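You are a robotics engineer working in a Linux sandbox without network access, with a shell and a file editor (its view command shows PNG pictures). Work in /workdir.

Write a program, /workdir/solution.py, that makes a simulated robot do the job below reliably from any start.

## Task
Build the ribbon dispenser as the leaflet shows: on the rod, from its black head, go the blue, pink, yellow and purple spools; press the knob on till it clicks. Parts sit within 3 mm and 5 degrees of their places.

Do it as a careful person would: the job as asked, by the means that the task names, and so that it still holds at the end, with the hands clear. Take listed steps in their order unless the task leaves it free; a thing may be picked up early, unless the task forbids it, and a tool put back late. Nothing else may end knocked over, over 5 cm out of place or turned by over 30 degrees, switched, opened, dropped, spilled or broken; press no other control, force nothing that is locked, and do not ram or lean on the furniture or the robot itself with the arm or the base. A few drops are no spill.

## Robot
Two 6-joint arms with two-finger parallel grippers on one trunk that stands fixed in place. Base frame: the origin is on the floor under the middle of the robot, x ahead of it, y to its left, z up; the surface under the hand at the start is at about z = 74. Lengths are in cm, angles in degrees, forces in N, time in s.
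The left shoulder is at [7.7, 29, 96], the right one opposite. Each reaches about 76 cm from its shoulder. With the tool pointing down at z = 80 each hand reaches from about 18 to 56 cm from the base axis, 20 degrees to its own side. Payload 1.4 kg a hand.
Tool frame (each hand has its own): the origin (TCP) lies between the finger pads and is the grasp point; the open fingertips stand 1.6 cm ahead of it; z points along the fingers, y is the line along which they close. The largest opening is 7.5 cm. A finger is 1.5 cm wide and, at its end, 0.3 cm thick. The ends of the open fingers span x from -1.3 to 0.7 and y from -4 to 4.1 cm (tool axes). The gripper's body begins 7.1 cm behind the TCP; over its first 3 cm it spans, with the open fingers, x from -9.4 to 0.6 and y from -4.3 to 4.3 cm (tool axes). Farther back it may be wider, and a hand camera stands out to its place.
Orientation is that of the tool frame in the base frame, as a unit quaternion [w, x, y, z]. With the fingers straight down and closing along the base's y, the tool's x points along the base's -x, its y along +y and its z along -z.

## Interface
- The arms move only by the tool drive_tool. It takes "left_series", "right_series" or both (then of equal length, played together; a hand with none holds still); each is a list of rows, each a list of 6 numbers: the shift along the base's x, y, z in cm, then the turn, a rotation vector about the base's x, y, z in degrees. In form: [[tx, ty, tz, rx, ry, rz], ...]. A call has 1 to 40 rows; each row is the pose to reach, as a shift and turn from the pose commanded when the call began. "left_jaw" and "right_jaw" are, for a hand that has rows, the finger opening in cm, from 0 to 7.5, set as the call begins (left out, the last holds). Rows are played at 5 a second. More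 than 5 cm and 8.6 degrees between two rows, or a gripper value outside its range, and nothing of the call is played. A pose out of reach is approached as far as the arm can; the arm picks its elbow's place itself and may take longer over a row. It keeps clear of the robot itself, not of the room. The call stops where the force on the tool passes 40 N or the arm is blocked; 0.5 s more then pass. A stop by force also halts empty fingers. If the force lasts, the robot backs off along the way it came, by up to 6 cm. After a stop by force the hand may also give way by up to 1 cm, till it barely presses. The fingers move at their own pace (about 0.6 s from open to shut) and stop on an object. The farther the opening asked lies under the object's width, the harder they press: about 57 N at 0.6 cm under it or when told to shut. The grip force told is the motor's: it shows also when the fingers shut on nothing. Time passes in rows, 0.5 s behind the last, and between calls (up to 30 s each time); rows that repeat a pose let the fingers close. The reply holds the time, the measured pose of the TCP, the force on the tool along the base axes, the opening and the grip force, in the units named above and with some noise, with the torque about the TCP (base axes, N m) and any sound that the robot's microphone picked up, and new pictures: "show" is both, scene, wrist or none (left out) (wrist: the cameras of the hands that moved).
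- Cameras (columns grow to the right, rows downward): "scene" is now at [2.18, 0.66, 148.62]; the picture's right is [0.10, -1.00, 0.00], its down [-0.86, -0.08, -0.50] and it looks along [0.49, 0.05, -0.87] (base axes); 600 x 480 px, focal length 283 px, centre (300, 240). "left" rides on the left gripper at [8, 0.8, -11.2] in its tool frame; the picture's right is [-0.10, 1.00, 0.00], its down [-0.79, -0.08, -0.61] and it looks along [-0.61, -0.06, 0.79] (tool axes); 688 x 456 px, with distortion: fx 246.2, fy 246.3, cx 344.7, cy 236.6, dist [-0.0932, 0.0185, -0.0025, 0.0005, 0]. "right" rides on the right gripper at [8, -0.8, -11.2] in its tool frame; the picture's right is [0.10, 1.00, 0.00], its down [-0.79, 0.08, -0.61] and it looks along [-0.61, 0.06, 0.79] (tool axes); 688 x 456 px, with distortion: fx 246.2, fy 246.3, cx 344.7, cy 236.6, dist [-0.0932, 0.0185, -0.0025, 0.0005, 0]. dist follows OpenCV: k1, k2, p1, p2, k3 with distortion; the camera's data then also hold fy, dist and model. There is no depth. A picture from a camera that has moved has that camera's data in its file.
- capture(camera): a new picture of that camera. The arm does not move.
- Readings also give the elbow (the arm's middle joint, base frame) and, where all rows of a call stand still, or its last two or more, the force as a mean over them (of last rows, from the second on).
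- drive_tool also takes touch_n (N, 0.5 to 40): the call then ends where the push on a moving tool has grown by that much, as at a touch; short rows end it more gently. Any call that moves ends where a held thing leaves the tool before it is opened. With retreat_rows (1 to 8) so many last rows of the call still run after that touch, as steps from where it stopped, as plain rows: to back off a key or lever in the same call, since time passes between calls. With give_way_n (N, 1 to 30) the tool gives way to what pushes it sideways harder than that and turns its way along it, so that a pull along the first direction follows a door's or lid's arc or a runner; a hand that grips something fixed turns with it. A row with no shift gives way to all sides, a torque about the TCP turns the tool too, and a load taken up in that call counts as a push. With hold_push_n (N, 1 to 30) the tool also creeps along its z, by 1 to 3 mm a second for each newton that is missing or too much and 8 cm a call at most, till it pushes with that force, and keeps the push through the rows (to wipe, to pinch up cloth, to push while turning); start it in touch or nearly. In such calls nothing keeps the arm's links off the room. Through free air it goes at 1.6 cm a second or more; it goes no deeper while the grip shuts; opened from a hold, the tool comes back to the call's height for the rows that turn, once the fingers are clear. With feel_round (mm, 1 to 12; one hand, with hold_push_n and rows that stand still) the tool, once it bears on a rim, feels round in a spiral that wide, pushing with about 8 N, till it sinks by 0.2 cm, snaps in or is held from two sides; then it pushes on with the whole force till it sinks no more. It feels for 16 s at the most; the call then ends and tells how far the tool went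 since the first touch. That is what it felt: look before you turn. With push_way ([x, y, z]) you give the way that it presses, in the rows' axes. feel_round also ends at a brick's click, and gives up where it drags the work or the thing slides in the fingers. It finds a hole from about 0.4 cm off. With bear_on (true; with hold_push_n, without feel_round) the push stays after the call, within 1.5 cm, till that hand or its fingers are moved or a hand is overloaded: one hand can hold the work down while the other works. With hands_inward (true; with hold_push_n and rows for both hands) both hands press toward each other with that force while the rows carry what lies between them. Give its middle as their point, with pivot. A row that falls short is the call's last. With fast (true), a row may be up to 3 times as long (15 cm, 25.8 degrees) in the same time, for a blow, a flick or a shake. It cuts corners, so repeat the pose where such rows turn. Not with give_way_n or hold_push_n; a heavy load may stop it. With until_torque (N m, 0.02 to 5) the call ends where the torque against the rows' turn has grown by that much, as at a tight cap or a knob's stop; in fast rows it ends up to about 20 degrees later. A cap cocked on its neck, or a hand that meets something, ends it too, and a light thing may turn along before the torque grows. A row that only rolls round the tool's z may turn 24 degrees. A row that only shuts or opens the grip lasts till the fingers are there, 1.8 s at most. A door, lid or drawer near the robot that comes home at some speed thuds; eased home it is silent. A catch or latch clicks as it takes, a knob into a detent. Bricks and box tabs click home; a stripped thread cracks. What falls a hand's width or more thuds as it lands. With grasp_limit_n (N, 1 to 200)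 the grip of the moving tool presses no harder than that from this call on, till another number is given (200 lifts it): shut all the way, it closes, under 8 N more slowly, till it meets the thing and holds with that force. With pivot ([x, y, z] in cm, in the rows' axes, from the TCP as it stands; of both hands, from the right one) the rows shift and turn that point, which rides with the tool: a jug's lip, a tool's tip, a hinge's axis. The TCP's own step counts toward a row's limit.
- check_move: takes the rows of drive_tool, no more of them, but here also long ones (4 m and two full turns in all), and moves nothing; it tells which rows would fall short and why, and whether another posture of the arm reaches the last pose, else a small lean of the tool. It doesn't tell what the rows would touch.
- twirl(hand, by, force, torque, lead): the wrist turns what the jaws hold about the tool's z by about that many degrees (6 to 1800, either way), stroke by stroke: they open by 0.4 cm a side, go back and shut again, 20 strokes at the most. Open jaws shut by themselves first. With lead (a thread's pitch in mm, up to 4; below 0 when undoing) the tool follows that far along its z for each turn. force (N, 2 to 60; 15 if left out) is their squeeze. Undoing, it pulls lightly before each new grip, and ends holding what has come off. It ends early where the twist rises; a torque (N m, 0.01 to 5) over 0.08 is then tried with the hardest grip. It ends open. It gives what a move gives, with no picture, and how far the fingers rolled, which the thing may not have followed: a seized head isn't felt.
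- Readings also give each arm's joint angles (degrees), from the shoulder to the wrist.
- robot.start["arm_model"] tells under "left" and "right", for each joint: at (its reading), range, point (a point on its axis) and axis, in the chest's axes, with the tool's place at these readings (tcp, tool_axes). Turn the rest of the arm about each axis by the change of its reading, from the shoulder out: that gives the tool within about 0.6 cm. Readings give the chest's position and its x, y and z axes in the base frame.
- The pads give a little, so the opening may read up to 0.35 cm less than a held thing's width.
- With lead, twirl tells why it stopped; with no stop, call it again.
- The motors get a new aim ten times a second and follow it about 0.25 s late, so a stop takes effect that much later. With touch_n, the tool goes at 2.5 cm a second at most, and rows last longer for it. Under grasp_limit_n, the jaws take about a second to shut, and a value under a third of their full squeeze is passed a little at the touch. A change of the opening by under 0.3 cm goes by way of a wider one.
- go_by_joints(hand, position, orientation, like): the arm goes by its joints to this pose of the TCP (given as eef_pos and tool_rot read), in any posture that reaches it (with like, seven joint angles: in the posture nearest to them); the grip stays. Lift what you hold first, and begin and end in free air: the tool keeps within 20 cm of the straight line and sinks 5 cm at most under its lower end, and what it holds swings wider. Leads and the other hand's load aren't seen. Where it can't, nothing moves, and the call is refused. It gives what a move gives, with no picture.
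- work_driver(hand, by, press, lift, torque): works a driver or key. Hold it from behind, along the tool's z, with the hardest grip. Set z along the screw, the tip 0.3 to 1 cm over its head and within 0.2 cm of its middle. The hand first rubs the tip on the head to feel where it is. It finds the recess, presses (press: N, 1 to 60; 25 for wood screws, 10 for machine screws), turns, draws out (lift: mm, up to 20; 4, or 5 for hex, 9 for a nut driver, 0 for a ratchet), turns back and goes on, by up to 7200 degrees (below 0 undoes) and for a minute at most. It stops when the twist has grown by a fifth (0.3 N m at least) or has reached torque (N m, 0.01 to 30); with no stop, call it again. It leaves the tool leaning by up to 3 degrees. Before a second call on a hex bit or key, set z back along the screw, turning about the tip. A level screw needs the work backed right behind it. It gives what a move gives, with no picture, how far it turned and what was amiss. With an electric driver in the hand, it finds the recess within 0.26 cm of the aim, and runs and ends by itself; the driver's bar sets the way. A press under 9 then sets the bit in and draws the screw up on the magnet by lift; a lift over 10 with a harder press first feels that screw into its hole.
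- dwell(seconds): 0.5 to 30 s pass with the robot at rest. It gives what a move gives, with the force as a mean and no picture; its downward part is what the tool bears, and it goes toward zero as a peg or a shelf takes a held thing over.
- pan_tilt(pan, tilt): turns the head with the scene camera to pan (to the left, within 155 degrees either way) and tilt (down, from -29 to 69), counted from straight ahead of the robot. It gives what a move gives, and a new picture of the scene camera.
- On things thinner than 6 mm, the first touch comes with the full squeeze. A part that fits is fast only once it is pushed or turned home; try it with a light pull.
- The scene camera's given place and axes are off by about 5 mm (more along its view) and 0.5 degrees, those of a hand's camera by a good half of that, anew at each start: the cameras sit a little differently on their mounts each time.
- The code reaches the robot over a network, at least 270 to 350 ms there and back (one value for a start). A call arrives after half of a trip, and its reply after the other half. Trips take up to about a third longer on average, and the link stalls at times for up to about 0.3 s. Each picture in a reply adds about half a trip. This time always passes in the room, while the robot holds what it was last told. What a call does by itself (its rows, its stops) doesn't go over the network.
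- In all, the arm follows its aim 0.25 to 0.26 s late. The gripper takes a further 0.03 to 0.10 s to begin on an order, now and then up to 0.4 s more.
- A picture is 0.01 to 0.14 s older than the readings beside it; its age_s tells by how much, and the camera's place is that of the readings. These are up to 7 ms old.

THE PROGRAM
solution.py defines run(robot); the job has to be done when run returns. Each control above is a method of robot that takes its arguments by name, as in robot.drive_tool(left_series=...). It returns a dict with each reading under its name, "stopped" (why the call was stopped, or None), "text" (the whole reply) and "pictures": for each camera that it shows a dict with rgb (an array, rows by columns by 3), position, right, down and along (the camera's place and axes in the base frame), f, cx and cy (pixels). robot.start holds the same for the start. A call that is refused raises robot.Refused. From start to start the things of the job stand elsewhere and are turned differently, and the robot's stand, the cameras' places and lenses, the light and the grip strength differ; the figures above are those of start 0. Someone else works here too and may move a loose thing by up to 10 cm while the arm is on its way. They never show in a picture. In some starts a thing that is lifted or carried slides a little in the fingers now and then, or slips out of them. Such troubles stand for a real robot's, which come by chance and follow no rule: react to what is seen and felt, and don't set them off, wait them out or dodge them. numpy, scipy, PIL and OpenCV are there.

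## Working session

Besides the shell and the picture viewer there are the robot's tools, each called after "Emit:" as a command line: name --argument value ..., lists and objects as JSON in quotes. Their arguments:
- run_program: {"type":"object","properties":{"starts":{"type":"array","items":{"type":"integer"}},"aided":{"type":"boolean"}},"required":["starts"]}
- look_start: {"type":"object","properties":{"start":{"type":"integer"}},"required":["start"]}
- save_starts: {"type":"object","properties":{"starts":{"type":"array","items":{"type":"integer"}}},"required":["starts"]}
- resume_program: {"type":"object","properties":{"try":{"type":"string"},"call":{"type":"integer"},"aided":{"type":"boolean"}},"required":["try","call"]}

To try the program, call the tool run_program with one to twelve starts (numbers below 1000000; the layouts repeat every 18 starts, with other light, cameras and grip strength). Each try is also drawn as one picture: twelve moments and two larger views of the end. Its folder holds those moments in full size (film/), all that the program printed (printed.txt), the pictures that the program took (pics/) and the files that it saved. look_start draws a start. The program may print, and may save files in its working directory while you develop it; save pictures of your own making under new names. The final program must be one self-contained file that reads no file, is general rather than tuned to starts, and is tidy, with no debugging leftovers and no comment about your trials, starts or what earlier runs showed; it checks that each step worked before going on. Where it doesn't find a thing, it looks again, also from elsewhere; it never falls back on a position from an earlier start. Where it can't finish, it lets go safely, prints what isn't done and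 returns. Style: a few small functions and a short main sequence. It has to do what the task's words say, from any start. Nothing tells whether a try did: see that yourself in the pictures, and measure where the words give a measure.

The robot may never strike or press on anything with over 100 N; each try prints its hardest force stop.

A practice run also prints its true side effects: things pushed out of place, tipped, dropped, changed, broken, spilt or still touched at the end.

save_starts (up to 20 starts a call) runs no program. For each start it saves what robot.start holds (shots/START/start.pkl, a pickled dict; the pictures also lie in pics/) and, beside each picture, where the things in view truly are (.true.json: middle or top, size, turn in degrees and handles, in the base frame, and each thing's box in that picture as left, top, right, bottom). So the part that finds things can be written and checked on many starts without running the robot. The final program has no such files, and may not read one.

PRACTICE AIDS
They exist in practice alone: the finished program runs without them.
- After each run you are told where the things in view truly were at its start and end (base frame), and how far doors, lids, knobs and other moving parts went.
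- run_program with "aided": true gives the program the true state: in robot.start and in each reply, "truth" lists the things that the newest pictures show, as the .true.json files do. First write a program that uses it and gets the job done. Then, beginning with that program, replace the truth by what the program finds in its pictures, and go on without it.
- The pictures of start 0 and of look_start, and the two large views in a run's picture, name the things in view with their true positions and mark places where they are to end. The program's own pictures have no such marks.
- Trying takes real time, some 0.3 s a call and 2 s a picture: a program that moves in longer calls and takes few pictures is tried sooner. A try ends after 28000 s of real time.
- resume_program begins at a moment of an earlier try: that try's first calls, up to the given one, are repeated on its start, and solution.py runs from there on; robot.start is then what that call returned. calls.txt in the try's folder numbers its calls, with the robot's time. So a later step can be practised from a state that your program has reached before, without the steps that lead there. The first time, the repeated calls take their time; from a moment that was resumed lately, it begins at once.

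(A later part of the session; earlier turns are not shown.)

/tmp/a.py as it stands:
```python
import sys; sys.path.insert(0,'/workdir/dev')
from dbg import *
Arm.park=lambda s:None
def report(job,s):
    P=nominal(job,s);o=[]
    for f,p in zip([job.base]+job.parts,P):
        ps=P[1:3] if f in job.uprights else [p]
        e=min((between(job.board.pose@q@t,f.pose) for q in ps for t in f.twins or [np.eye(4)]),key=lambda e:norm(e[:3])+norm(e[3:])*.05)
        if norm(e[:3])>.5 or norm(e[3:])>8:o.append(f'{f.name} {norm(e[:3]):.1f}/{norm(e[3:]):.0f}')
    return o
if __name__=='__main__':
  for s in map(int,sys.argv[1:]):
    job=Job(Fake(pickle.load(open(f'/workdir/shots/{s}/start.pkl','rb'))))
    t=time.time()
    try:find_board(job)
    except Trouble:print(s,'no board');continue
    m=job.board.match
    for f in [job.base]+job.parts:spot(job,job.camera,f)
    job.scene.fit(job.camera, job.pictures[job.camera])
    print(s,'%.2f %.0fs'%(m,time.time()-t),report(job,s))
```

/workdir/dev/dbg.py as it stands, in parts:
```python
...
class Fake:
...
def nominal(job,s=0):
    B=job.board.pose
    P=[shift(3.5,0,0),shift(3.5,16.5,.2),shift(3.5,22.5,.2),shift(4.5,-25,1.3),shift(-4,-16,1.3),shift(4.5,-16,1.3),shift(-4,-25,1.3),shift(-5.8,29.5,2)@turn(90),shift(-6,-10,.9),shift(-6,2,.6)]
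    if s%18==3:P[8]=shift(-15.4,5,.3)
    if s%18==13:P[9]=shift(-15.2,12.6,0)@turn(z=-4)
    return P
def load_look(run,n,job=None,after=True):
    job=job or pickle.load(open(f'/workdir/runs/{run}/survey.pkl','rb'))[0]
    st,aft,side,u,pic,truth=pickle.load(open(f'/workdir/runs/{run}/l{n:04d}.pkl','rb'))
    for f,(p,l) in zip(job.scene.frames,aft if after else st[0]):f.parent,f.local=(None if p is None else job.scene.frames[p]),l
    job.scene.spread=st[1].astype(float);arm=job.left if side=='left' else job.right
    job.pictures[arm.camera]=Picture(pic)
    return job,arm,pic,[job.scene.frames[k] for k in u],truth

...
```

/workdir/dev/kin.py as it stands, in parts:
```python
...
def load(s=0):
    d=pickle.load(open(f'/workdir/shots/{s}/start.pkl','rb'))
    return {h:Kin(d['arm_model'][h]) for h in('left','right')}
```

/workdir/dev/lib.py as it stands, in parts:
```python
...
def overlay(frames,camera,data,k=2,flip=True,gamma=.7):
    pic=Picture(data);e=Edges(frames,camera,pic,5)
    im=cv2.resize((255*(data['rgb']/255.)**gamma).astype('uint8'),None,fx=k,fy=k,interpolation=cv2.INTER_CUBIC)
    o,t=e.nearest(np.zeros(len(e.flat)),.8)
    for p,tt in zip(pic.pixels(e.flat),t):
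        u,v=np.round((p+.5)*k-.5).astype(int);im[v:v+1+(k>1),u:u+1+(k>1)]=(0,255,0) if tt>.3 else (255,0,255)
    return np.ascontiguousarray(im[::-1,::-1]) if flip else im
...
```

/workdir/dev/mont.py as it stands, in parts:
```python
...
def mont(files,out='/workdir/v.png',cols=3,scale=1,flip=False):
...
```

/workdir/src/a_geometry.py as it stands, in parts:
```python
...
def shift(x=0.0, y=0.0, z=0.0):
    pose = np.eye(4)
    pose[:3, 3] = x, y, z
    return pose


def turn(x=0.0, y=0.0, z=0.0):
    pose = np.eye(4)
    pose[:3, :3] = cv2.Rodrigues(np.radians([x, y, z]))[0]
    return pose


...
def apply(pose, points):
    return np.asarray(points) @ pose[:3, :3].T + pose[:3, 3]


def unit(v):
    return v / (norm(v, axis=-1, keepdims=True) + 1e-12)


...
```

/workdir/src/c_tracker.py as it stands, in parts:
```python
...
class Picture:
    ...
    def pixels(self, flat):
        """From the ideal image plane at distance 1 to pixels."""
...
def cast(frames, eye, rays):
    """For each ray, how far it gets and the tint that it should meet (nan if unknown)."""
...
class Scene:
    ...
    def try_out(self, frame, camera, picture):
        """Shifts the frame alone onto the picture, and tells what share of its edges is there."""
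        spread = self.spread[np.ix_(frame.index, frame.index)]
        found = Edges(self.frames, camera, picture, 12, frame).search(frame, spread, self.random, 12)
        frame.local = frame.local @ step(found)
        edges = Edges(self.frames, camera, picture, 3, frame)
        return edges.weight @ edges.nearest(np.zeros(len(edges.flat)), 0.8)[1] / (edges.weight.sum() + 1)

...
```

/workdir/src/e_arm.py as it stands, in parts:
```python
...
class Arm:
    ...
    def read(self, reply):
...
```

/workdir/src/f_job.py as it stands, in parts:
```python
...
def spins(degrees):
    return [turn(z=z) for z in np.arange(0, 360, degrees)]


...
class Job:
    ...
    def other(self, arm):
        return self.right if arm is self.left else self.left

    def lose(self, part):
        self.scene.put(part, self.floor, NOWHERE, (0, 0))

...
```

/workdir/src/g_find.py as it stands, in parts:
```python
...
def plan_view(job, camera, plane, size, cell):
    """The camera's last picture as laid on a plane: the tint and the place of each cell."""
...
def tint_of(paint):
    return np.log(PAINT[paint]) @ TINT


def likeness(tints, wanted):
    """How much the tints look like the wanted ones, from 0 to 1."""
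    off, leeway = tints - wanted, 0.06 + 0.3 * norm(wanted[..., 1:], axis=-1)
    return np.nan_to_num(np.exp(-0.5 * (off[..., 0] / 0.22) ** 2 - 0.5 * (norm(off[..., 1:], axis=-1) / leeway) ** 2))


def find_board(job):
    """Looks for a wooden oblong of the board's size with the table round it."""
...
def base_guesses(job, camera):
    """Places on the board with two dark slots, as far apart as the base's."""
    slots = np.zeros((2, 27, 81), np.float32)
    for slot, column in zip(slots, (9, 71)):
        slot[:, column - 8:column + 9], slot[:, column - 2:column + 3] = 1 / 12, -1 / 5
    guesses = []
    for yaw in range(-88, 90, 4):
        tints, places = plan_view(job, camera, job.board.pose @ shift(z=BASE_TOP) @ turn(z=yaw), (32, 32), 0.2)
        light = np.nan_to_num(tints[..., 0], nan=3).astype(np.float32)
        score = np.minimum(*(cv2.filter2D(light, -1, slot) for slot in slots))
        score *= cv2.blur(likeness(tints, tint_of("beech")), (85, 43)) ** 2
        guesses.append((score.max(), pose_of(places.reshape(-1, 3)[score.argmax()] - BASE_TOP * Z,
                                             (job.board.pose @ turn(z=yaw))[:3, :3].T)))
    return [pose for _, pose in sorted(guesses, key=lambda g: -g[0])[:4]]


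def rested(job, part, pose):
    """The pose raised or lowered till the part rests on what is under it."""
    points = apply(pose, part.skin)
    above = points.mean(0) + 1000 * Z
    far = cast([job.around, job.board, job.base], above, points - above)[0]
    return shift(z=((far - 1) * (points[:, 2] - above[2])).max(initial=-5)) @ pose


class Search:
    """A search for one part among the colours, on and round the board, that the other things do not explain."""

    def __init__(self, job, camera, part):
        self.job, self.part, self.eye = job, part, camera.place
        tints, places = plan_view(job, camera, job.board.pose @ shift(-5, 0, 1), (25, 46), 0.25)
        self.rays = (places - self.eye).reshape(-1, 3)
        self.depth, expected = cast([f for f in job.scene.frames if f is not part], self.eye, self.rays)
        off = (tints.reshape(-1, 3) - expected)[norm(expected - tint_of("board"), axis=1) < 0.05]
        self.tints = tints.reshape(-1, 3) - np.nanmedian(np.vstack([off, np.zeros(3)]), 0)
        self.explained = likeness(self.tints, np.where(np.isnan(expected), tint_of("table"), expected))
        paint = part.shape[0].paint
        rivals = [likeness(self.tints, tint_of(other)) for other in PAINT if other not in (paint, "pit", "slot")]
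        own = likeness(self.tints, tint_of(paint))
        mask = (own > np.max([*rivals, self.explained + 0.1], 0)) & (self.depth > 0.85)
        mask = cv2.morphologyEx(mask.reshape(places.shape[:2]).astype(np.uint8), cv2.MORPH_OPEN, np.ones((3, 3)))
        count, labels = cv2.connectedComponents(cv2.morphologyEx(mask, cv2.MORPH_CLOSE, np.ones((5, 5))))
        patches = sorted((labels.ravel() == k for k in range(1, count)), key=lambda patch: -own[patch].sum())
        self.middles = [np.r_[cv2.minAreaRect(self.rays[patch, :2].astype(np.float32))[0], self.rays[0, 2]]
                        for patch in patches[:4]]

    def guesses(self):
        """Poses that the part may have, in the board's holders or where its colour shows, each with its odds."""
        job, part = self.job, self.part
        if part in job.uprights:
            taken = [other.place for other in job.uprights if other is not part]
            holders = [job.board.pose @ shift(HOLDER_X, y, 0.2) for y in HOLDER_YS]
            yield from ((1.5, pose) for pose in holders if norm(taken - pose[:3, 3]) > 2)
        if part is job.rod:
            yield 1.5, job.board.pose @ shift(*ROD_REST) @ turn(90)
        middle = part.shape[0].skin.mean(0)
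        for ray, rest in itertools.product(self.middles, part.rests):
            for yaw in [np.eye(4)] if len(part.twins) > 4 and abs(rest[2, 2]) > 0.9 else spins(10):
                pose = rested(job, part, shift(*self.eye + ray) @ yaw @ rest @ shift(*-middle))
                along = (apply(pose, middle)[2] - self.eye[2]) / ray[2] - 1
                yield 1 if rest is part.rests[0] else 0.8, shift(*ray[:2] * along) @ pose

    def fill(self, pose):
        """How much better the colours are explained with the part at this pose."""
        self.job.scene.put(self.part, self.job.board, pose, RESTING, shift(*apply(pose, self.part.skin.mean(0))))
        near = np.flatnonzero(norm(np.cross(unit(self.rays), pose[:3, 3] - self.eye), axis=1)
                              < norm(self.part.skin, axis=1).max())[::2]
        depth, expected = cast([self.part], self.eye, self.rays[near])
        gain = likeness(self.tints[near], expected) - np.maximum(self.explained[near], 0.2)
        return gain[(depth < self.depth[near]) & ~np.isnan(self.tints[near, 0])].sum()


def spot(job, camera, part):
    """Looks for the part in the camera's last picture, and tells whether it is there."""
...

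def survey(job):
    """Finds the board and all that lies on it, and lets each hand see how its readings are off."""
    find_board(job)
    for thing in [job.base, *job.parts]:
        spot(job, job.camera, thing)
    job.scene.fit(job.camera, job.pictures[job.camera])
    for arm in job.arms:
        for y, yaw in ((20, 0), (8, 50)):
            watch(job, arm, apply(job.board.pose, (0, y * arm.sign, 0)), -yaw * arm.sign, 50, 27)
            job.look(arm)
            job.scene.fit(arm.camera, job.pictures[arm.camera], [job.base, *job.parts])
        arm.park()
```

Emit:
run_program --starts '[2,3,4,5,6,9,13,15]'

```text
start 2: the program ran to its end; ended at 38 s after 13 calls; force stops 0; side effects: none; picture: runs/007_start2/film.png
truly, at the start (base frame, cm): dispenser upright middle [50.0, 6.5, 80.0], turned -90.0 degrees; dispenser upright middle [50.0, 12.5, 80.0], turned -90.0 degrees; blue ribbon spool middle [51.0, -35.0, 75.9], turned -90.0 degrees; pink ribbon spool middle [42.5, -26.0, 75.9], turned -90.0 degrees; yellow ribbon spool middle [51.0, -26.0, 75.9], turned -90.0 degrees; purple ribbon spool middle [42.5, -35.0, 75.9], turned -90.0 degrees; steel spool rod middle [40.7, 13.1, 76.6], turned 0.0 degrees; dispenser handle middle [40.5, -8.0, 75.2], turned -90.0 degrees; red rod knob middle [40.5, -20.0, 75.5], turned -90.0 degrees; dispenser base middle [50.0, -10.0, 76.1], turned -90.0 degrees; ribbon project board middle [46.5, -10.0, 75.5], turned -90.0 degrees
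truly, at the end (base frame, cm): dispenser upright middle [50.0, 6.5, 80.0], turned -90.0 degrees; dispenser upright middle [50.0, 12.5, 80.0], turned -90.0 degrees; blue ribbon spool middle [51.0, -35.0, 75.9], turned -90.0 degrees; pink ribbon spool middle [42.5, -26.0, 75.9], turned -90.0 degrees; yellow ribbon spool middle [51.0, -26.0, 75.9], turned -90.0 degrees; purple ribbon spool middle [42.5, -35.0, 75.9], turned -90.0 degrees; steel spool rod middle [40.7, 13.1, 76.6], turned 0.0 degrees; dispenser handle middle [40.5, -8.0, 75.2], turned -90.0 degrees; red rod knob middle [40.5, -20.0, 75.5], turned -90.0 degrees; red napkin middle [41.4, -59.5, 75.7], its own corners [[47.9, -49.8, 74.5], [43.7, -56.4, 74.0], [33.7, -69.0, 74.1], [45.9, -58.3, 77.8]], 28% lying open; folded cream t-shirt middle [62.3, -59.3, 77.1], turned -89.0 degrees; folded cream t-shirt middle [61.6, -58.8, 75.0], turned -91.0 degrees

start 3: the program ran to its end; ended at 37 s after 12 calls; force stops 0; side effects: none; picture: runs/007_start3/film.png
truly, at the start (base frame, cm): dispenser upright middle [50.0, 16.5, 80.0], turned -90.0 degrees; dispenser upright middle [50.0, 22.5, 80.0], turned -90.0 degrees; blue ribbon spool middle [51.0, -25.0, 75.9], turned -90.0 degrees; pink ribbon spool middle [42.5, -16.0, 75.9], turned -90.0 degrees; yellow ribbon spool middle [51.0, -16.0, 75.9], turned -90.0 degrees; purple ribbon spool middle [42.5, -25.0, 75.9], turned -90.0 degrees; steel spool rod middle [40.7, 23.1, 76.6], turned 0.0 degrees; dispenser handle middle [40.5, 2.0, 75.2], turned -90.0 degrees; red rod knob middle [31.1, 5.0, 74.9], turned 178.0 degrees; red napkin middle [41.4, -49.5, 75.7], its own corners [[47.9, -39.8, 74.5], [43.7, -46.4, 74.0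], [33.7, -59.0, 74.1], [45.9, -48.3, 77.8]], 28% lying open; ribbon project board middle [46.5, 0.0, 75.5], turned -90.0 degrees; dispenser base middle [50.0, 0.0, 76.1], turned -90.0 degrees; folded cream t-shirt middle [62.3, -49.3, 77.1], turned -89.0 degrees; folded cream t-shirt middle [61.6, -48.8, 75.0], turned -91.0 degrees
truly, at the end (base frame, cm): dispenser upright middle [50.0, 16.5, 80.0], turned -90.0 degrees; dispenser upright middle [50.0, 22.5, 80.0], turned -90.0 degrees; blue ribbon spool middle [51.0, -25.0, 75.9], turned -90.0 degrees; pink ribbon spool middle [42.5, -16.0, 75.9], turned -90.0 degrees; yellow ribbon spool middle [51.0, -16.0, 75.9], turned -90.0 degrees; purple ribbon spool middle [42.5, -25.0, 75.9], turned -90.0 degrees; steel spool rod middle [40.7, 23.1, 76.6], turned 0.0 degrees; dispenser handle middle [40.5, 2.0, 75.2], turned -90.0 degrees; red rod knob middle [31.1, 5.0, 74.9], turned 178.0 degrees; red napkin middle [41.4, -49.5, 75.7], its own corners [[47.9, -39.8, 74.5], [43.7, -46.4, 74.0], [33.7, -59.0, 74.1], [45.9, -48.3, 77.8]], 28% lying open; folded cream t-shirt middle [62.3, -49.3, 77.1], turned -89.0 degrees; folded cream t-shirt middle [61.6, -48.8, 75.0], turned -91.0 degrees

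start 4: the program ran to its end; ended at 36 s after 12 calls; force stops 0; side effects: none; picture: runs/007_start4/film.png
truly, at the start (base frame, cm): dispenser upright middle [45.0, 21.5, 80.0], turned -90.0 degrees; dispenser upright middle [45.0, 27.5, 80.0], turned -90.0 degrees; blue ribbon spool middle [46.0, -20.0, 75.9], turned -90.0 degrees; pink ribbon spool middle [37.5, -11.0, 75.9], turned -90.0 degrees; yellow ribbon spool middle [46.0, -11.0, 75.9], turned -90.0 degrees; purple ribbon spool middle [37.5, -20.0, 75.9], turned -90.0 degrees; steel spool rod middle [35.7, 28.2, 76.6], turned 0.0 degrees; dispenser handle middle [35.5, 7.0, 75.2], turned -90.0 degrees; red rod knob middle [35.5, -5.0, 75.5], turned -90.0 degrees; red napkin middle [36.4, -44.5, 75.7], its own corners [[43.0, -34.7, 74.5], [38.7, -41.4, 74.0], [28.8, -54.0, 74.1], [40.9, -43.3, 77.8]], 28% lying open; ribbon project board middle [41.5, 5.0, 75.5], turned -90.0 degrees; dispenser base middle [45.0, 5.0, 76.1], turned -90.0 degrees; folded cream t-shirt middle [57.3, -44.3, 77.1], turned -89.0 degrees; folded cream t-shirt middle [56.7, -43.7, 75.0], turned -91.0 degrees; dispenser leaflet middle [67.1, 4.0, 87.3], turned -93.0 degrees
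truly, at the end (base frame, cm): dispenser upright middle [45.0, 21.5, 80.0], turned -90.0 degrees; dispenser upright middle [45.0, 27.5, 80.0], turned -90.0 degrees; blue ribbon spool middle [46.0, -20.0, 75.9], turned -90.0 degrees; pink ribbon spool middle [37.5, -11.0, 75.9], turned -90.0 degrees; yellow ribbon spool middle [46.0, -11.0, 75.9], turned -90.0 degrees; purple ribbon spool middle [37.5, -20.0, 75.9], turned -90.0 degrees; steel spool rod middle [35.7, 28.2, 76.6], turned 0.0 degrees; dispenser handle middle [35.5, 7.0, 75.2], turned -90.0 degrees; red rod knob middle [35.5, -5.0, 75.5], turned -90.0 degrees; red napkin middle [36.4, -44.5, 75.7], its own corners [[43.0, -34.7, 74.5], [38.7, -41.4, 74.0], [28.8, -54.0, 74.1], [40.9, -43.3, 77.8]], 28% lying open; folded cream t-shirt middle [57.3, -44.3, 77.1], turned -89.0 degrees; folded cream t-shirt middle [56.7, -43.7, 75.0], turned -91.0 degrees

start 5: the program ran to its end; ended at 37 s after 13 calls; force stops 0; side effects: none; picture: runs/007_start5/film.png
truly, at the start (base frame, cm): dispenser upright middle [55.0, 21.5, 80.0], turned -90.0 degrees; dispenser upright middle [55.0, 27.5, 80.0], turned -90.0 degrees; blue ribbon spool middle [56.0, -20.0, 75.9], turned -90.0 degrees; pink ribbon spool middle [47.5, -11.0, 75.9], turned -90.0 degrees; yellow ribbon spool middle [56.0, -11.0, 75.9], turned -90.0 degrees; purple ribbon spool middle [47.5, -20.0, 75.9], turned -90.0 degrees; steel spool rod middle [45.7, 28.1, 76.6], turned 0.0 degrees; dispenser handle middle [45.5, 7.0, 75.2], turned -90.0 degrees; red rod knob middle [45.5, -5.0, 75.5], turned -90.0 degrees; red napkin middle [46.4, -44.5, 75.7], its own corners [[52.9, -34.8, 74.5], [48.7, -41.4, 74.0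], [38.7, -54.0, 74.1], [50.9, -43.3, 77.8]], 28% lying open
truly, at the end (base frame, cm): dispenser upright middle [55.0, 21.5, 80.0], turned -90.0 degrees; dispenser upright middle [55.0, 27.5, 80.0], turned -90.0 degrees; blue ribbon spool middle [56.0, -20.0, 75.9], turned -90.0 degrees; pink ribbon spool middle [47.5, -11.0, 75.9], turned -90.0 degrees; yellow ribbon spool middle [56.0, -11.0, 75.9], turned -90.0 degrees; purple ribbon spool middle [47.5, -20.0, 75.9], turned -90.0 degrees; steel spool rod middle [45.7, 28.1, 76.6], turned 0.0 degrees; dispenser handle middle [45.5, 7.0, 75.2], turned -90.0 degrees; red rod knob middle [45.5, -5.0, 75.5], turned -90.0 degrees; red napkin middle [46.4, -44.5, 75.7], its own corners [[52.9, -34.8, 74.5], [48.7, -41.4, 74.0], [38.7, -54.0, 74.1], [50.9, -43.3, 77.8]], 28% lying open; folded cream t-shirt middle [67.3, -44.3, 77.1], turned -89.0 degrees

start 6: the program ran to its end; ended at 38 s after 13 calls; force stops 0; side effects: none; picture: runs/007_start6/film.png
truly, at the start (base frame, cm): dispenser upright middle [40.0, 21.5, 80.0], turned -90.0 degrees; dispenser upright middle [40.0, 27.5, 80.0], turned -90.0 degrees; blue ribbon spool middle [41.0, -20.0, 75.9], turned -90.0 degrees; pink ribbon spool middle [32.5, -11.0, 75.9], turned -90.0 degrees; yellow ribbon spool middle [41.0, -11.0, 75.9], turned -90.0 degrees; purple ribbon spool middle [32.5, -20.0, 75.9], turned -90.0 degrees; steel spool rod middle [30.7, 28.1, 76.6], turned 0.0 degrees; dispenser handle middle [30.5, 7.0, 75.2], turned -90.0 degrees; red rod knob middle [30.5, -5.0, 75.5], turned -90.0 degrees; ribbon project board middle [36.5, 5.0, 75.5], turned -90.0 degrees; dispenser base middle [40.0, 5.0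, 76.1], turned -90.0 degrees; dispenser leaflet middle [59.9, 4.7, 87.3], turned -93.0 degrees; red napkin middle [31.4, -44.5, 75.7], its own corners [[37.9, -34.8, 74.5], [33.7, -41.4, 74.0], [23.7, -54.0, 74.1], [35.9, -43.3, 77.8]], 28% lying open
truly, at the end (base frame, cm): dispenser upright middle [40.0, 21.5, 80.0], turned -90.0 degrees; dispenser upright middle [40.0, 27.5, 80.0], turned -90.0 degrees; blue ribbon spool middle [41.0, -20.0, 75.9], turned -90.0 degrees; pink ribbon spool middle [32.5, -11.0, 75.9], turned -90.0 degrees; yellow ribbon spool middle [41.0, -11.0, 75.9], turned -90.0 degrees; purple ribbon spool middle [32.5, -20.0, 75.9], turned -90.0 degrees; steel spool rod middle [30.7, 28.1, 76.6], turned 0.0 degrees; dispenser handle middle [30.5, 7.0, 75.2], turned -90.0 degrees; red rod knob middle [30.5, -5.0, 75.5], turned -90.0 degrees; red napkin middle [31.4, -44.5, 75.7], its own corners [[37.9, -34.8, 74.5], [33.7, -41.4, 74.0], [23.7, -54.0, 74.1], [35.9, -43.3, 77.8]], 28% lying open; folded cream t-shirt middle [52.3, -44.3, 77.1], turned -89.0 degrees; folded cream t-shirt middle [51.6, -43.8, 75.0], turned -91.0 degrees; ribbon project board middle [36.5, 5.0, 75.5], turned -90.0 degrees; dispenser base middle [40.0, 5.0, 76.1], turned -90.0 degrees

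start 9: the program ran to its end; ended at 41 s after 13 calls; force stops 0; side effects: none; picture: runs/007_start9/film.png
truly, at the start (base frame, cm): dispenser upright middle [50.0, 21.5, 80.0], turned -90.0 degrees; dispenser upright middle [50.0, 27.5, 80.0], turned -90.0 degrees; blue ribbon spool middle [51.0, -20.0, 75.9], turned -90.0 degrees; pink ribbon spool middle [42.5, -11.0, 75.9], turned -90.0 degrees; yellow ribbon spool middle [51.0, -11.0, 75.9], turned -90.0 degrees; purple ribbon spool middle [42.5, -20.0, 75.9], turned -90.0 degrees; steel spool rod middle [40.7, 28.2, 76.6], turned 0.0 degrees; dispenser handle middle [40.5, 7.0, 75.2], turned -90.0 degrees; red rod knob middle [40.5, -5.0, 75.5], turned -90.0 degrees; ribbon project board middle [46.5, 5.0, 75.5], turned -90.0 degrees; red napkin middle [41.4, -44.5, 75.7], its own corners [[48.0, -34.7, 74.5], [43.7, -41.4, 74.0], [33.8, -54.0, 74.1], [45.9, -43.3, 77.8]], 28% lying open; dispenser base middle [50.0, 5.0, 76.1], turned -90.0 degrees; dispenser leaflet middle [71.3, 9.4, 87.3], turned -91.0 degrees; folded cream t-shirt middle [62.3, -44.3, 77.1], turned -89.0 degrees; folded cream t-shirt middle [61.7, -43.7, 75.0], turned -91.0 degrees
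truly, at the end (base frame, cm): dispenser upright middle [50.0, 21.5, 80.0], turned -90.0 degrees; dispenser upright middle [50.0, 27.5, 80.0], turned -90.0 degrees; blue ribbon spool middle [51.0, -20.0, 75.9], turned -90.0 degrees; pink ribbon spool middle [42.5, -11.0, 75.9], turned -90.0 degrees; yellow ribbon spool middle [51.0, -11.0, 75.9], turned -90.0 degrees; purple ribbon spool middle [42.5, -20.0, 75.9], turned -90.0 degrees; steel spool rod middle [40.7, 28.2, 76.6], turned 0.0 degrees; dispenser handle middle [40.5, 7.0, 75.2], turned -90.0 degrees; red rod knob middle [40.5, -5.0, 75.5], turned -90.0 degrees; red napkin middle [41.4, -44.5, 75.7], its own corners [[48.0, -34.7, 74.5], [43.7, -41.4, 74.0], [33.8, -54.0, 74.1], [45.9, -43.3, 77.8]], 28% lying open; folded cream t-shirt middle [62.3, -44.3, 77.1], turned -89.0 degrees; folded cream t-shirt middle [61.7, -43.7, 75.0], turned -91.0 degrees

start 13: the program ran to its end; ended at 40 s after 13 calls; force stops 0; side effects: none; picture: runs/007_start13/film.png
truly, at the start (base frame, cm): dispenser upright middle [40.0, 26.5, 80.0], turned -90.0 degrees; dispenser upright middle [40.0, 32.5, 80.0], turned -90.0 degrees; blue ribbon spool middle [41.0, -15.0, 75.9], turned -90.0 degrees; pink ribbon spool middle [32.5, -6.0, 75.9], turned -90.0 degrees; yellow ribbon spool middle [41.0, -6.0, 75.9], turned -90.0 degrees; purple ribbon spool middle [32.5, -15.0, 75.9], turned -90.0 degrees; steel spool rod middle [30.7, 33.1, 76.6], turned 0.0 degrees; dispenser handle middle [21.3, 22.6, 74.6], turned 86.0 degrees; red rod knob middle [30.5, 0.0, 75.5], turned -90.0 degrees; ribbon project board middle [36.5, 10.0, 75.5], turned -90.0 degrees; dispenser base middle [40.0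, 10.0, 76.1], turned -90.0 degrees; dispenser leaflet middle [62.2, 1.8, 87.3], turned -93.0 degrees; red napkin middle [31.4, -39.5, 75.7], its own corners [[38.0, -29.8, 74.5], [33.7, -36.4, 74.0], [23.7, -49.0, 74.1], [35.9, -38.3, 77.8]], 28% lying open
truly, at the end (base frame, cm): dispenser upright middle [40.0, 26.5, 80.0], turned -90.0 degrees; dispenser upright middle [40.0, 32.5, 80.0], turned -90.0 degrees; blue ribbon spool middle [41.0, -15.0, 75.9], turned -90.0 degrees; pink ribbon spool middle [32.5, -6.0, 75.9], turned -90.0 degrees; yellow ribbon spool middle [41.0, -6.0, 75.9], turned -90.0 degrees; purple ribbon spool middle [32.5, -15.0, 75.9], turned -90.0 degrees; steel spool rod middle [30.7, 33.1, 76.6], turned 0.0 degrees; dispenser handle middle [21.3, 22.6, 74.6], turned 86.0 degrees; red rod knob middle [30.5, 0.0, 75.5], turned -90.0 degrees; red napkin middle [31.4, -39.5, 75.7], its own corners [[38.0, -29.8, 74.5], [33.7, -36.4, 74.0], [23.7, -49.0, 74.1], [35.9, -38.3, 77.8]], 28% lying open; folded cream t-shirt middle [52.3, -39.3, 77.1], turned -89.0 degrees; folded cream t-shirt middle [51.7, -38.8, 75.0], turned -91.0 degrees; ribbon project board middle [36.5, 10.0, 75.5], turned -90.0 degrees; dispenser base middle [40.0, 10.0, 76.1], turned -90.0 degrees

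start 15: the program ran to its end; ended at 38 s after 12 calls; force stops 0; side effects: none; picture: runs/007_start15/film.png
truly, at the start (base frame, cm): dispenser upright middle [55.0, 21.5, 80.0], turned -90.0 degrees; dispenser upright middle [55.0, 27.5, 80.0], turned -90.0 degrees; blue ribbon spool middle [56.0, -20.0, 75.9], turned -90.0 degrees; pink ribbon spool middle [47.5, -11.0, 75.9], turned -90.0 degrees; yellow ribbon spool middle [56.0, -11.0, 75.9], turned -90.0 degrees; purple ribbon spool middle [47.5, -20.0, 75.9], turned -90.0 degrees; steel spool rod middle [45.7, 28.2, 76.6], turned 0.0 degrees; dispenser handle middle [45.5, 7.0, 75.2], turned -90.0 degrees; red rod knob middle [45.5, -5.0, 75.5], turned -90.0 degrees; red napkin middle [46.4, -44.5, 75.7], its own corners [[53.0, -34.7, 74.5], [48.7, -41.4, 74.0], [38.8, -54.0, 74.1], [50.9, -43.3, 77.8]], 28% lying open; ribbon project board middle [51.5, 5.0, 75.5], turned -90.0 degrees; dispenser base middle [55.0, 5.0, 76.1], turned -90.0 degrees
truly, at the end (base frame, cm): dispenser upright middle [55.0, 21.5, 80.0], turned -90.0 degrees; dispenser upright middle [55.0, 27.5, 80.0], turned -90.0 degrees; blue ribbon spool middle [56.0, -20.0, 75.9], turned -90.0 degrees; pink ribbon spool middle [47.5, -11.0, 75.9], turned -90.0 degrees; yellow ribbon spool middle [56.0, -11.0, 75.9], turned -90.0 degrees; purple ribbon spool middle [47.5, -20.0, 75.9], turned -90.0 degrees; steel spool rod middle [45.7, 28.2, 76.6], turned 0.0 degrees; dispenser handle middle [45.5, 7.0, 75.2], turned -90.0 degrees; red rod knob middle [45.5, -5.0, 75.5], turned -90.0 degrees; red napkin middle [46.4, -44.5, 75.7], its own corners [[53.0, -34.7, 74.5], [48.7, -41.4, 74.0], [38.8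, -54.0, 74.1], [50.9, -43.3, 77.8]], 28% lying open
```

```bash
cd /workdir; cat > /tmp/c.py <<'E'
import sys; sys.path.insert(0,'/workdir/dev');sys.path.insert(0,'/tmp')
from a import *
def scene_job(run):
    s=int(run.split('start')[1]);st=pickle.load(open(f'/workdir/shots/{s%18}/start.pkl','rb'))
    st['pictures']['scene']=pickle.load(open(sorted(glob.glob(f'/workdir/runs/{run}/s0*.pkl'))[0],'rb'))
    job=Job(Fake(st))
    for a in job.arms:a.read=lambda r:None;a.reading.local=shift(26,43*a.sign,96)@DOWN
    find_board(job);return job,s
if __name__=='__main__':
  out=[]
  for run in sys.argv[1:]:
    job,s=scene_job(run);t=time.time()
    for f in [job.base]+job.parts:spot(job,job.camera,f)
    job.scene.fit(job.camera, job.pictures[job.camera])
    print(s,'%.0fs'%(time.time()-t),report(job,s))
    im=overlay(job.scene.frames,job.camera,job.robot.start['pictures']['scene'],4,False,1)
    p=apply(inv(job.camera.pose),job.board.place);u,v=(job.pictures[job.camera].pixels(p[:2]/p[2])*4).astype(int)
    out.append(np.ascontiguousarray(im[v-200:v+250,u-550:u+650]))
  mont(out,cols=2,scale=.8)
E
python /tmp/c.py $(cd runs; ls -d 007*)
```

```text
13 11s ['rod 16.1/99', 'knob 32.9/1']
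15 10s ['knob 32.8/90']
2 11s ['upright 1076.0/0', 'upright 1076.0/0', 'blue spool 0.6/0', 'purple spool 0.6/0', 'rod 0.9/4']
3 11s ['upright 1076.1/0', 'upright 1076.1/0', 'blue spool 1.3/90', 'knob 48.7/90', 'handle 0.6/90']
4 11s ['blue spool 1.3/90', 'pink spool 27.0/90', 'rod 68.4/20', 'knob 32.5/90']
5 11s ['rod 1078.2/90', 'knob 32.5/90']
6 11s ['base 4.8/88', 'rod 33.9/11', 'knob 32.9/90', 'handle 25.5/17']
9 10s ['rod 1078.0/90', 'knob 32.7/0']
```

View /workdir/v.png

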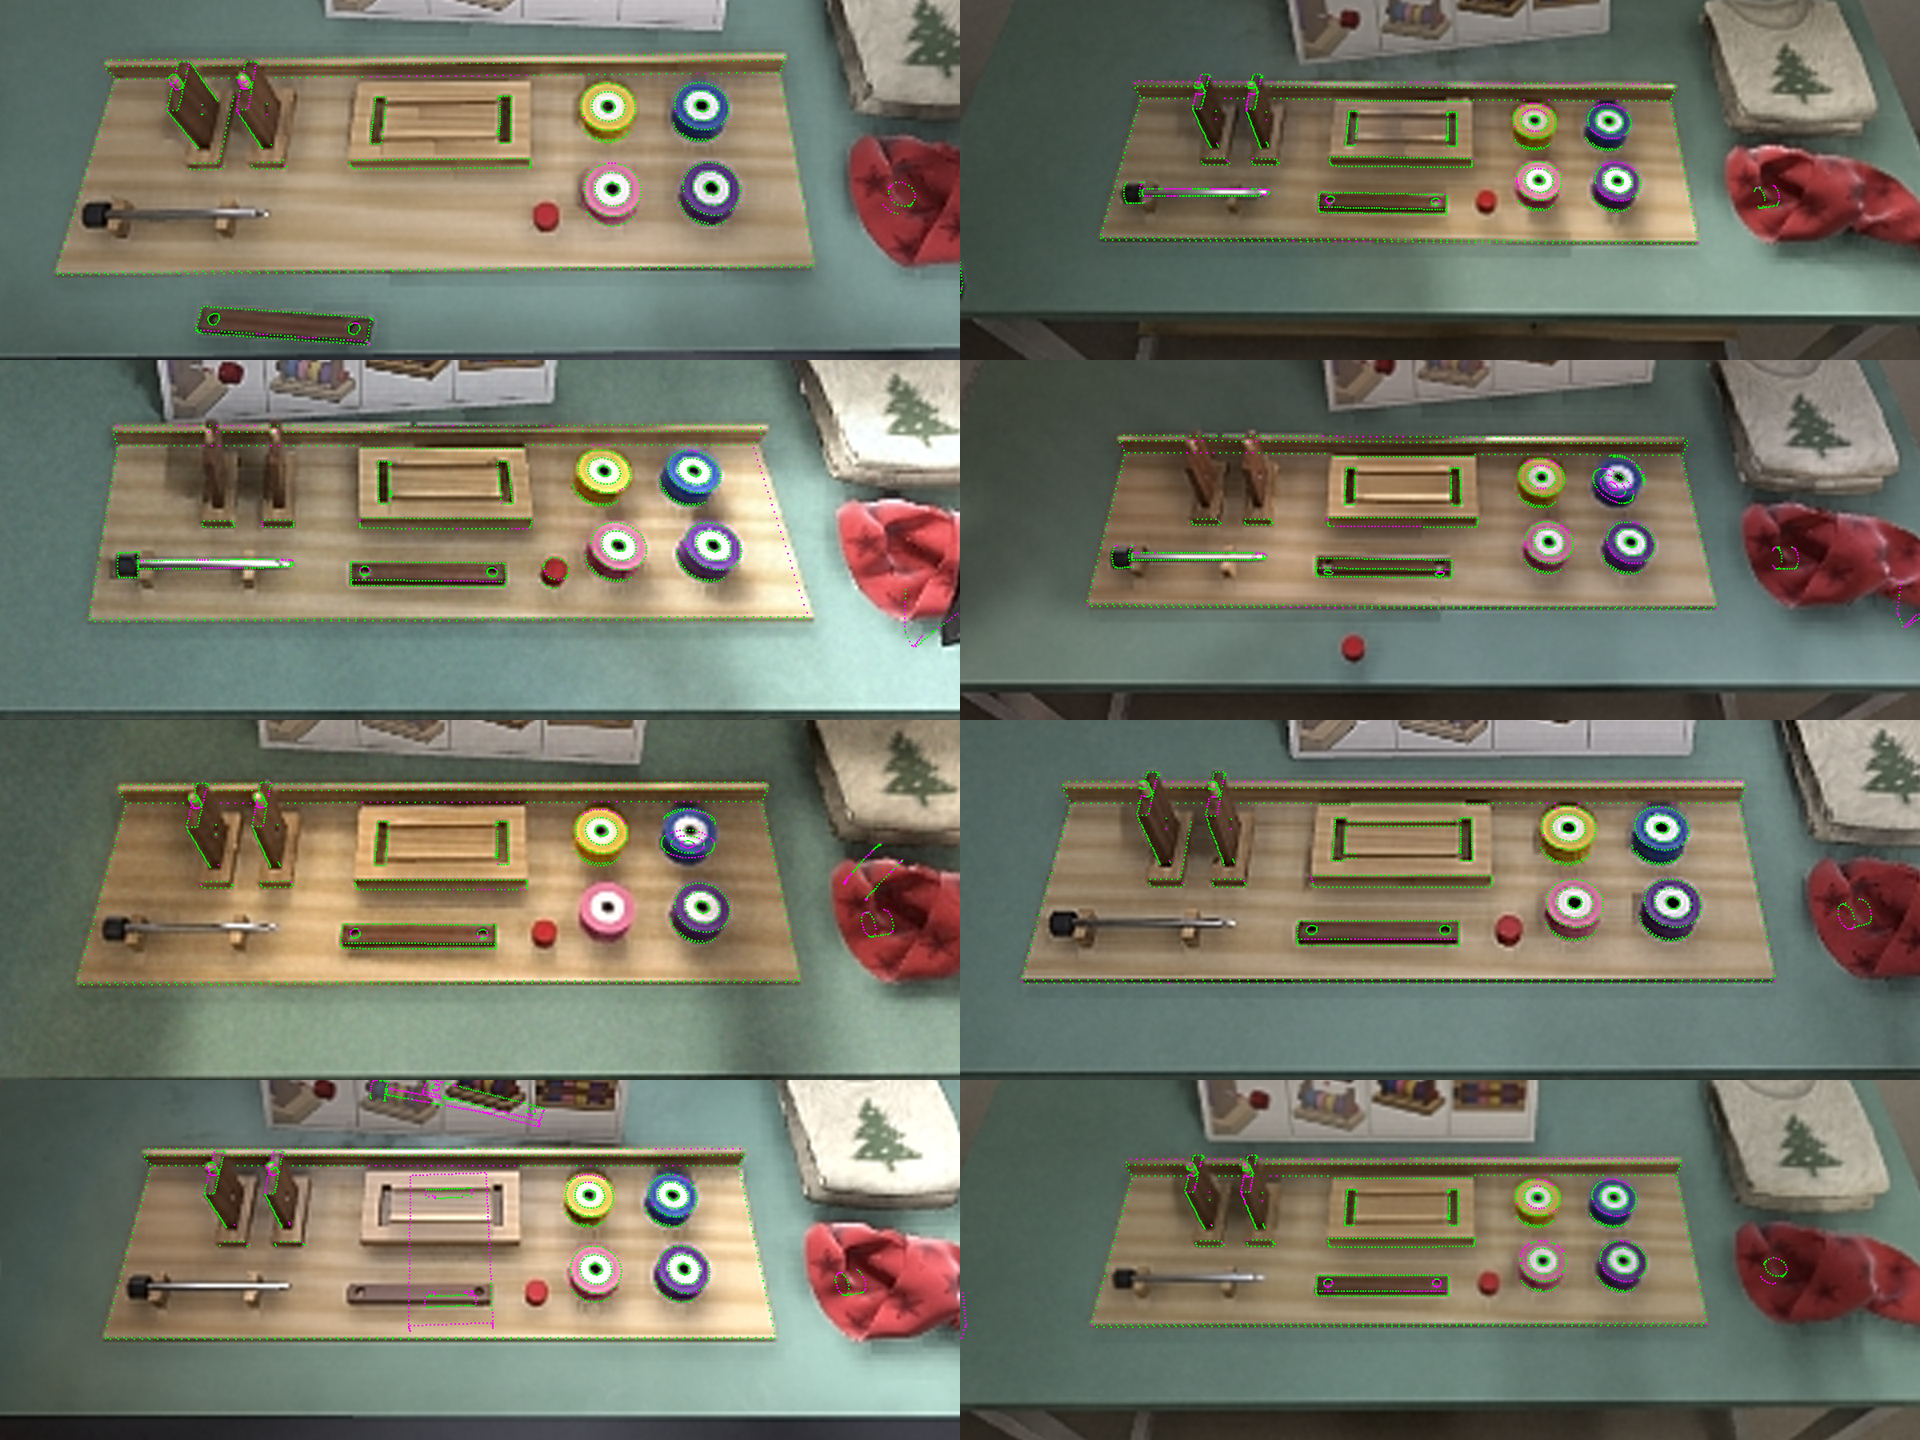

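```bash
cd /workdir; python - <<'E'
p='src/g_find.py';s=open(p).read()
i=s.index('class Search:');j=s.index('def survey')
s=s[:i]+'''class Search:
    """A search for one part among the colours, on and round the board, that the other things do not explain."""

    def __init__(self, job, camera, part):
        self.job, self.part, self.eye = job, part, camera.place
        tints, places = plan_view(job, camera, job.board.pose @ shift(-6, 0, 1), (23, 46), 0.25)
        self.rays = (places - self.eye).reshape(-1, 3)
        self.depth, expected = cast([f for f in job.scene.frames if f is not part], self.eye, self.rays)
        off = (tints.reshape(-1, 3) - expected)[norm(expected - tint_of("board"), axis=1) < 0.05]
        self.tints = tints.reshape(-1, 3) - np.nanmedian(np.vstack([off, np.zeros(3)]), 0)
        self.explained = likeness(self.tints, np.where(np.isnan(expected), tint_of("table"), expected))
        paint = part.shape[0].paint
        rivals = [likeness(self.tints, tint_of(other)) for other in PAINT if other not in (paint, "pit", "slot")]
        mask = (likeness(self.tints, tint_of(paint)) > np.max([*rivals, self.explained + 0.05], 0)) & (self.depth > 0.8)
        mask = cv2.morphologyEx(mask.reshape(places.shape[:2]).astype(np.uint8), cv2.MORPH_OPEN, np.ones((3, 3)))
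        count, labels = cv2.connectedComponents(cv2.morphologyEx(mask, cv2.MORPH_CLOSE, np.ones((5, 5))))
        cells = np.prod(np.sort(np.ptp(part.shape[0].skin, axis=0))[1:]) * 18
        self.patches = sorted((np.flatnonzero(labels == k) for k in range(1, count)),
                              key=lambda patch: abs(np.log(len(patch) / cells)))[:5]

    def guesses(self):
        """The odds, pose and patch of each way the part may lie: in the board's holders or where its colour shows."""
        job, part = self.job, self.part
        if part in job.uprights:
            taken = [other.place for other in job.uprights if other is not part]
            holders = [job.board.pose @ shift(HOLDER_X, y, 0.2) for y in HOLDER_YS]
            yield from ((2, pose, []) for pose in holders if norm(taken - pose[:3, 3]) > 2)
        if part is job.rod:
            yield 2, job.board.pose @ shift(*ROD_REST) @ turn(90), []
        middle = part.shape[0].skin.mean(0)
        for patch, rest in itertools.product(self.patches, part.rests):
            ray = np.r_[cv2.minAreaRect(self.rays[patch, :2].astype(np.float32))[0], self.rays[0, 2]]
            x, y, _ = apply(inv(job.board.pose), self.eye + ray)
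            odds = (1 if rest is part.rests[0] else 0.7) * (1 if -19 < x < 10 and abs(y) < 37 else 0.4)
            for yaw in [np.eye(4)] if len(part.twins) > 4 and abs(rest[2, 2]) > 0.9 else spins(10):
                pose = rested(job, part, shift(*self.eye + ray) @ yaw @ rest @ shift(*-middle))
                along = (apply(pose, middle)[2] - self.eye[2]) / ray[2] - 1
                yield odds, shift(*ray[:2] * along) @ pose, patch

    def fill(self, odds, pose, patch):
        """The odds, times the share of the patch and of the part's outline in which the colours suit the pose."""
        self.job.scene.put(self.part, self.job.board, pose, RESTING, shift(*apply(pose, self.part.skin.mean(0))))
        near = np.flatnonzero(norm(np.cross(unit(self.rays), pose[:3, 3] - self.eye), axis=1)
                              < norm(self.part.skin, axis=1).max())
        depth, expected = cast([self.part], self.eye, self.rays[near])
        own, covered = likeness(self.tints[near], expected), depth < self.depth[near]
        shares = (own / (own + self.explained[near] + 0.02))[covered]
        return odds * shares.sum() / (len(np.union1d(near[covered], patch)) + 20)


def spot(job, camera, part):
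    """Looks for the part in the camera's last picture, and tells whether it is there."""
    scene, picture, before, found = job.scene, job.pictures[camera], (part.parent, part.pose), []
    if part is job.base:
        for pose in base_guesses(job, camera):
            scene.put(part, job.board, pose, RESTING)
            found.append((scene.try_out(part, camera, picture) - 0.25, part.pose))
    else:
        search = Search(job, camera, part)
        for odds, pose, patch in sorted(search.guesses(), key=lambda guess: -search.fill(*guess))[:8]:
            search.fill(odds, pose, patch)
            match = scene.try_out(part, camera, picture)
            found.append((search.fill(odds, part.pose, patch) * (match - 0.15), part.pose))
    score, pose = max(found, key=lambda f: f[0], default=(0, None))
    part.score = score  # DEV
    parent, pose = (job.board, pose) if score > 0.12 else before
    scene.put(part, parent, pose, RESTING, shift(*apply(pose, part.skin.mean(0))))
    return score > 0.12


'''+s[j:]
s=s.replace('''    return [pose for _, pose in sorted(guesses, key=lambda g: -g[0])[:4]]''','''    return [max(guesses[first:first + 5], key=lambda g: g[0])[1] for first in range(0, len(guesses), 5)]''')
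s=s.replace("(off[..., 0] / 0.22)","(off[..., 0] / 0.27)").replace("0.06 + 0.3 * norm(wanted","0.08 + 0.3 * norm(wanted")
open(p,'w').write(s)
E
sed -i "s/report(job,s))$/report(job,s),np.array([f.score for f in [job.base]+job.parts]))/" /tmp/c.py
python /tmp/c.py 007_start{13,15,2,3} & python /tmp/c.py 007_start{4,5,6,9}; wait; python /tmp/a.py 0 5 7 11 & python /tmp/a.py 12 14 16 10; wait
```

```text
4 13s [] [0.66 0.7  0.53 0.51 0.59 0.37 0.61 0.42 0.37 0.33]
5 13s [] [0.61 0.8  0.65 0.63 0.6  0.45 0.66 0.39 0.48 0.38]
6 12s ['handle 1075.7/0'] [0.66 0.73 0.49 0.55 0.59 0.4  0.65 0.49 0.4  0.03]
9 12s [] [0.69 0.76 0.5  0.45 0.46 0.34 0.55 0.36 0.34 0.28]
13 12s [] [0.7  0.84 0.46 0.61 0.58 0.49 0.65 0.29 0.4  0.36]
15 12s [] [0.7  0.66 0.61 0.42 0.45 0.27 0.47 0.33 0.33 0.36]
2 13s ['blue spool 0.6/0', 'purple spool 0.5/0'] [0.62 0.66 0.52 0.59 0.6  0.45 0.62 0.35 0.42 0.39]
3 13s [] [0.59 0.62 0.37 0.42 0.53 0.29 0.54 0.53 0.29 0.31]
0 0.67 13s []
5 0.70 13s []
7 0.70 13s ['upright 1076.3/0']
11 0.71 13s []
12 0.64 13s ['handle 1076.0/0']
14 0.69 13s []
16 0.70 13s []
10 0.67 13s ['handle 0.5/0']
```

```bash
cd /workdir; cat > /tmp/d.py <<'E'
import sys; sys.path.insert(0,'/workdir/dev');sys.path.insert(0,'/tmp')
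from c import *
for run in sys.argv[1:]:
    job,s=scene_job(run)
    t,p=plan_view(job,job.camera,job.board.pose@nominal(job,s)[-1]@shift(z=.6),(.5,4),.25)
    t2,p=plan_view(job,job.camera,job.board.pose@shift(-9,0,0),(.5,4),.25)
    print(s,np.median(t.reshape(-1,3),0),np.median(t2.reshape(-1,3),0),tint_of('walnut'),tint_of('board'))
    for f in sorted(glob.glob(f'runs/{run}/l0*.pkl')):
        job,arm,pic,u,_=load_look(run,int(f[-8:-4]));o=[]
        for f,p in zip([job.base]+job.parts,nominal(job,s)):job.scene.put(f,job.board,job.board.pose@p,(.1,1))
        job.scene.fit(arm.camera,job.pictures[arm.camera])
        for f in [job.base]+job.parts:
            old=f.pose;sh=f.shown;job.lose(f);ok=spot(job,arm.camera,f);r=report(job,s)
            o.append(f'{f.name[:4]}:{sh:.0f}/{f.score:.2f}'+('!'+r[0].split()[-1] if ok and r else ''));job.scene.put(f,job.board,old,(.1,1))
        print('  ',' '.join(o))
E
python /tmp/d.py 007_start{13,2,3} > /tmp/o1 & python /tmp/d.py 007_start{4,6,9}; wait; cat /tmp/o1
```

```text
4 [2.66 0.41 0.37] [3.07 0.19 0.33] [2.61 0.34 0.26] [2.98 0.12 0.2 ]
   base:309/0.59 upri:67/0.57 upri:69/0.50 blue:84/0.26 pink:52/0.05 yell:121/0.07 purp:0/0.00 rod:174/0.61 knob:48/0.01 hand:157/0.18!2.3/0
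   base:212/0.56 upri:122/0.84 upri:97/0.42 blue:0/0.00 pink:38/0.06 yell:5/0.00 purp:22/0.20!3.2/90 rod:75/0.11 knob:31/0.05 hand:139/0.32
   base:313/0.56 upri:93/0.59 upri:1/-0.00 blue:91/0.54 pink:146/0.00 yell:101/0.39 purp:145/0.56 rod:0/0.05 knob:45/0.36 hand:157/0.37
   base:210/0.47 upri:0/0.01 upri:0/0.01 blue:159/0.48 pink:142/0.53 yell:146/0.45 purp:52/-0.02 rod:79/0.33 knob:44/0.34 hand:130/0.30
6 [2.86 0.22 0.08] [3.05 0.15 0.24] [2.61 0.34 0.26] [2.98 0.12 0.2 ]
   base:315/0.54 upri:70/0.59 upri:69/0.55 blue:59/0.20 pink:46/-0.02 yell:125/0.41 purp:0/0.00 rod:173/0.49 knob:48/0.04 hand:157/0.40
   base:206/0.53 upri:123/0.74 upri:99/0.26 blue:0/0.00 pink:62/0.01 yell:0/0.00 purp:45/0.31 rod:77/0.14 knob:31/0.05 hand:148/0.32
   base:330/0.59 upri:51/0.34 upri:0/-0.00 blue:108/0.56 pink:151/0.31 yell:97/0.02 purp:150/0.55 rod:0/0.04 knob:46/0.43 hand:132/0.32
   base:214/0.57 upri:0/0.07 upri:0/0.07 blue:157/0.52 pink:141/0.56 yell:147/0.00 purp:41/-0.01 rod:72/0.22 knob:45/0.46 hand:128/0.35
9 [2.51 0.32 0.29] [2.92 0.12 0.25] [2.61 0.34 0.26] [2.98 0.12 0.2 ]
   base:323/0.59 upri:71/0.60 upri:72/0.40 blue:36/0.01 pink:31/0.00 yell:129/0.01 purp:0/0.00 rod:175/0.52 knob:34/0.02 hand:158/0.25!0.8/0
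   base:207/0.56 upri:117/0.64 upri:100/0.27 blue:0/0.00 pink:43/0.06 yell:1/0.00 purp:25/0.21!2.4/90 rod:77/0.09 knob:31/0.03 hand:151/0.34
   base:304/0.61 upri:116/0.64 upri:19/0.24 blue:89/0.55 pink:148/0.07 yell:105/0.05 purp:152/0.57 rod:0/0.01 knob:46/0.38 hand:156/0.43
   base:210/-0.03 upri:0/0.12 upri:0/0.08 blue:158/0.53 pink:142/0.56 yell:146/0.51 purp:37/-0.01 rod:73/0.24 knob:45/0.46 hand:129/0.40
13 [2.51 0.32 0.22] [3.05 0.13 0.22] [2.61 0.34 0.26] [2.98 0.12 0.2 ]
   base:294/0.55 upri:69/0.63 upri:76/0.61 blue:109/0.52!0.8/1 pink:73/0.02 yell:129/0.47!0.5/1 purp:0/0.00 rod:173/0.51 knob:47/0.00 hand:95/-0.02
   base:203/0.57 upri:118/0.77 upri:116/0.45 blue:0/0.00 pink:48/0.06 yell:5/0.00 purp:28/0.20!2.0/90 rod:76/0.13 knob:30/0.00 hand:129/0.00
   base:349/-0.15 upri:80/0.05 upri:0/-0.00 blue:96/0.59!0.8/1 pink:147/0.38!1.1/1 yell:106/-0.00 purp:150/0.56 rod:0/0.01 knob:46/0.30!1.7/1 hand:0/0.04
   base:210/-0.11 upri:0/0.02 upri:0/0.00 blue:161/0.54!0.6/1 pink:141/0.56 yell:145/0.51 purp:63/-0.03 rod:79/0.07 knob:44/0.38!0.7/1 hand:113/0.32!2.3/4
2 [2.62 0.31 0.25] [2.98 0.12 0.22] [2.61 0.34 0.26] [2.98 0.12 0.2 ]
   base:326/0.57 upri:71/0.46 upri:70/0.55 blue:41/0.05 pink:33/-0.01 yell:129/0.36 purp:0/0.00 rod:175/0.54 knob:43/0.06 hand:158/0.36
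   base:203/0.56 upri:121/0.78 upri:97/0.20 blue:0/0.00 pink:69/0.48 yell:0/0.00 purp:57/0.36 rod:77/0.14 knob:31/0.03 hand:153/0.35
   base:315/-0.01 upri:117/-0.03 upri:25/-0.03 blue:91/0.39!1.0/1 pink:148/0.05 yell:101/0.02 purp:149/0.39 rod:0/-0.00 knob:46/0.16!2.6/0 hand:191/0.11
   base:219/0.08 upri:0/0.00 upri:0/0.01 blue:160/0.27!2.0/2 pink:143/0.46 yell:148/0.03 purp:39/-0.03 rod:76/0.05 knob:44/0.21!0.9/0 hand:135/0.13!3.1/8
3 [2.49 0.37 0.21] [2.91 0.17 0.22] [2.61 0.34 0.26] [2.98 0.12 0.2 ]
   base:320/0.65 upri:70/0.57 upri:78/0.46 blue:43/0.05 pink:38/-0.01 yell:127/0.02 purp:0/0.00 rod:175/0.65 knob:0/0.00 hand:158/0.38
   base:212/0.56 upri:121/0.70 upri:98/0.35 blue:0/0.00 pink:67/-0.02 yell:2/0.00 purp:47/0.35 rod:77/0.13 knob:46/0.33 hand:155/0.37
   base:328/-0.07 upri:80/0.04 upri:0/-0.01 blue:89/0.16!2.9/1 pink:148/0.11 yell:105/-0.01 purp:146/0.26!2.0/2 rod:0/0.03 knob:0/0.03 hand:207/0.22!2.0/1
   base:217/-0.14 upri:0/0.01 upri:0/0.01 blue:161/0.17!2.8/2 pink:141/0.33!2.2/2 yell:146/0.25!2.7/2 purp:48/0.00 rod:59/0.08 knob:42/0.22!1.9/1 hand:133/0.19!2.7/1
```

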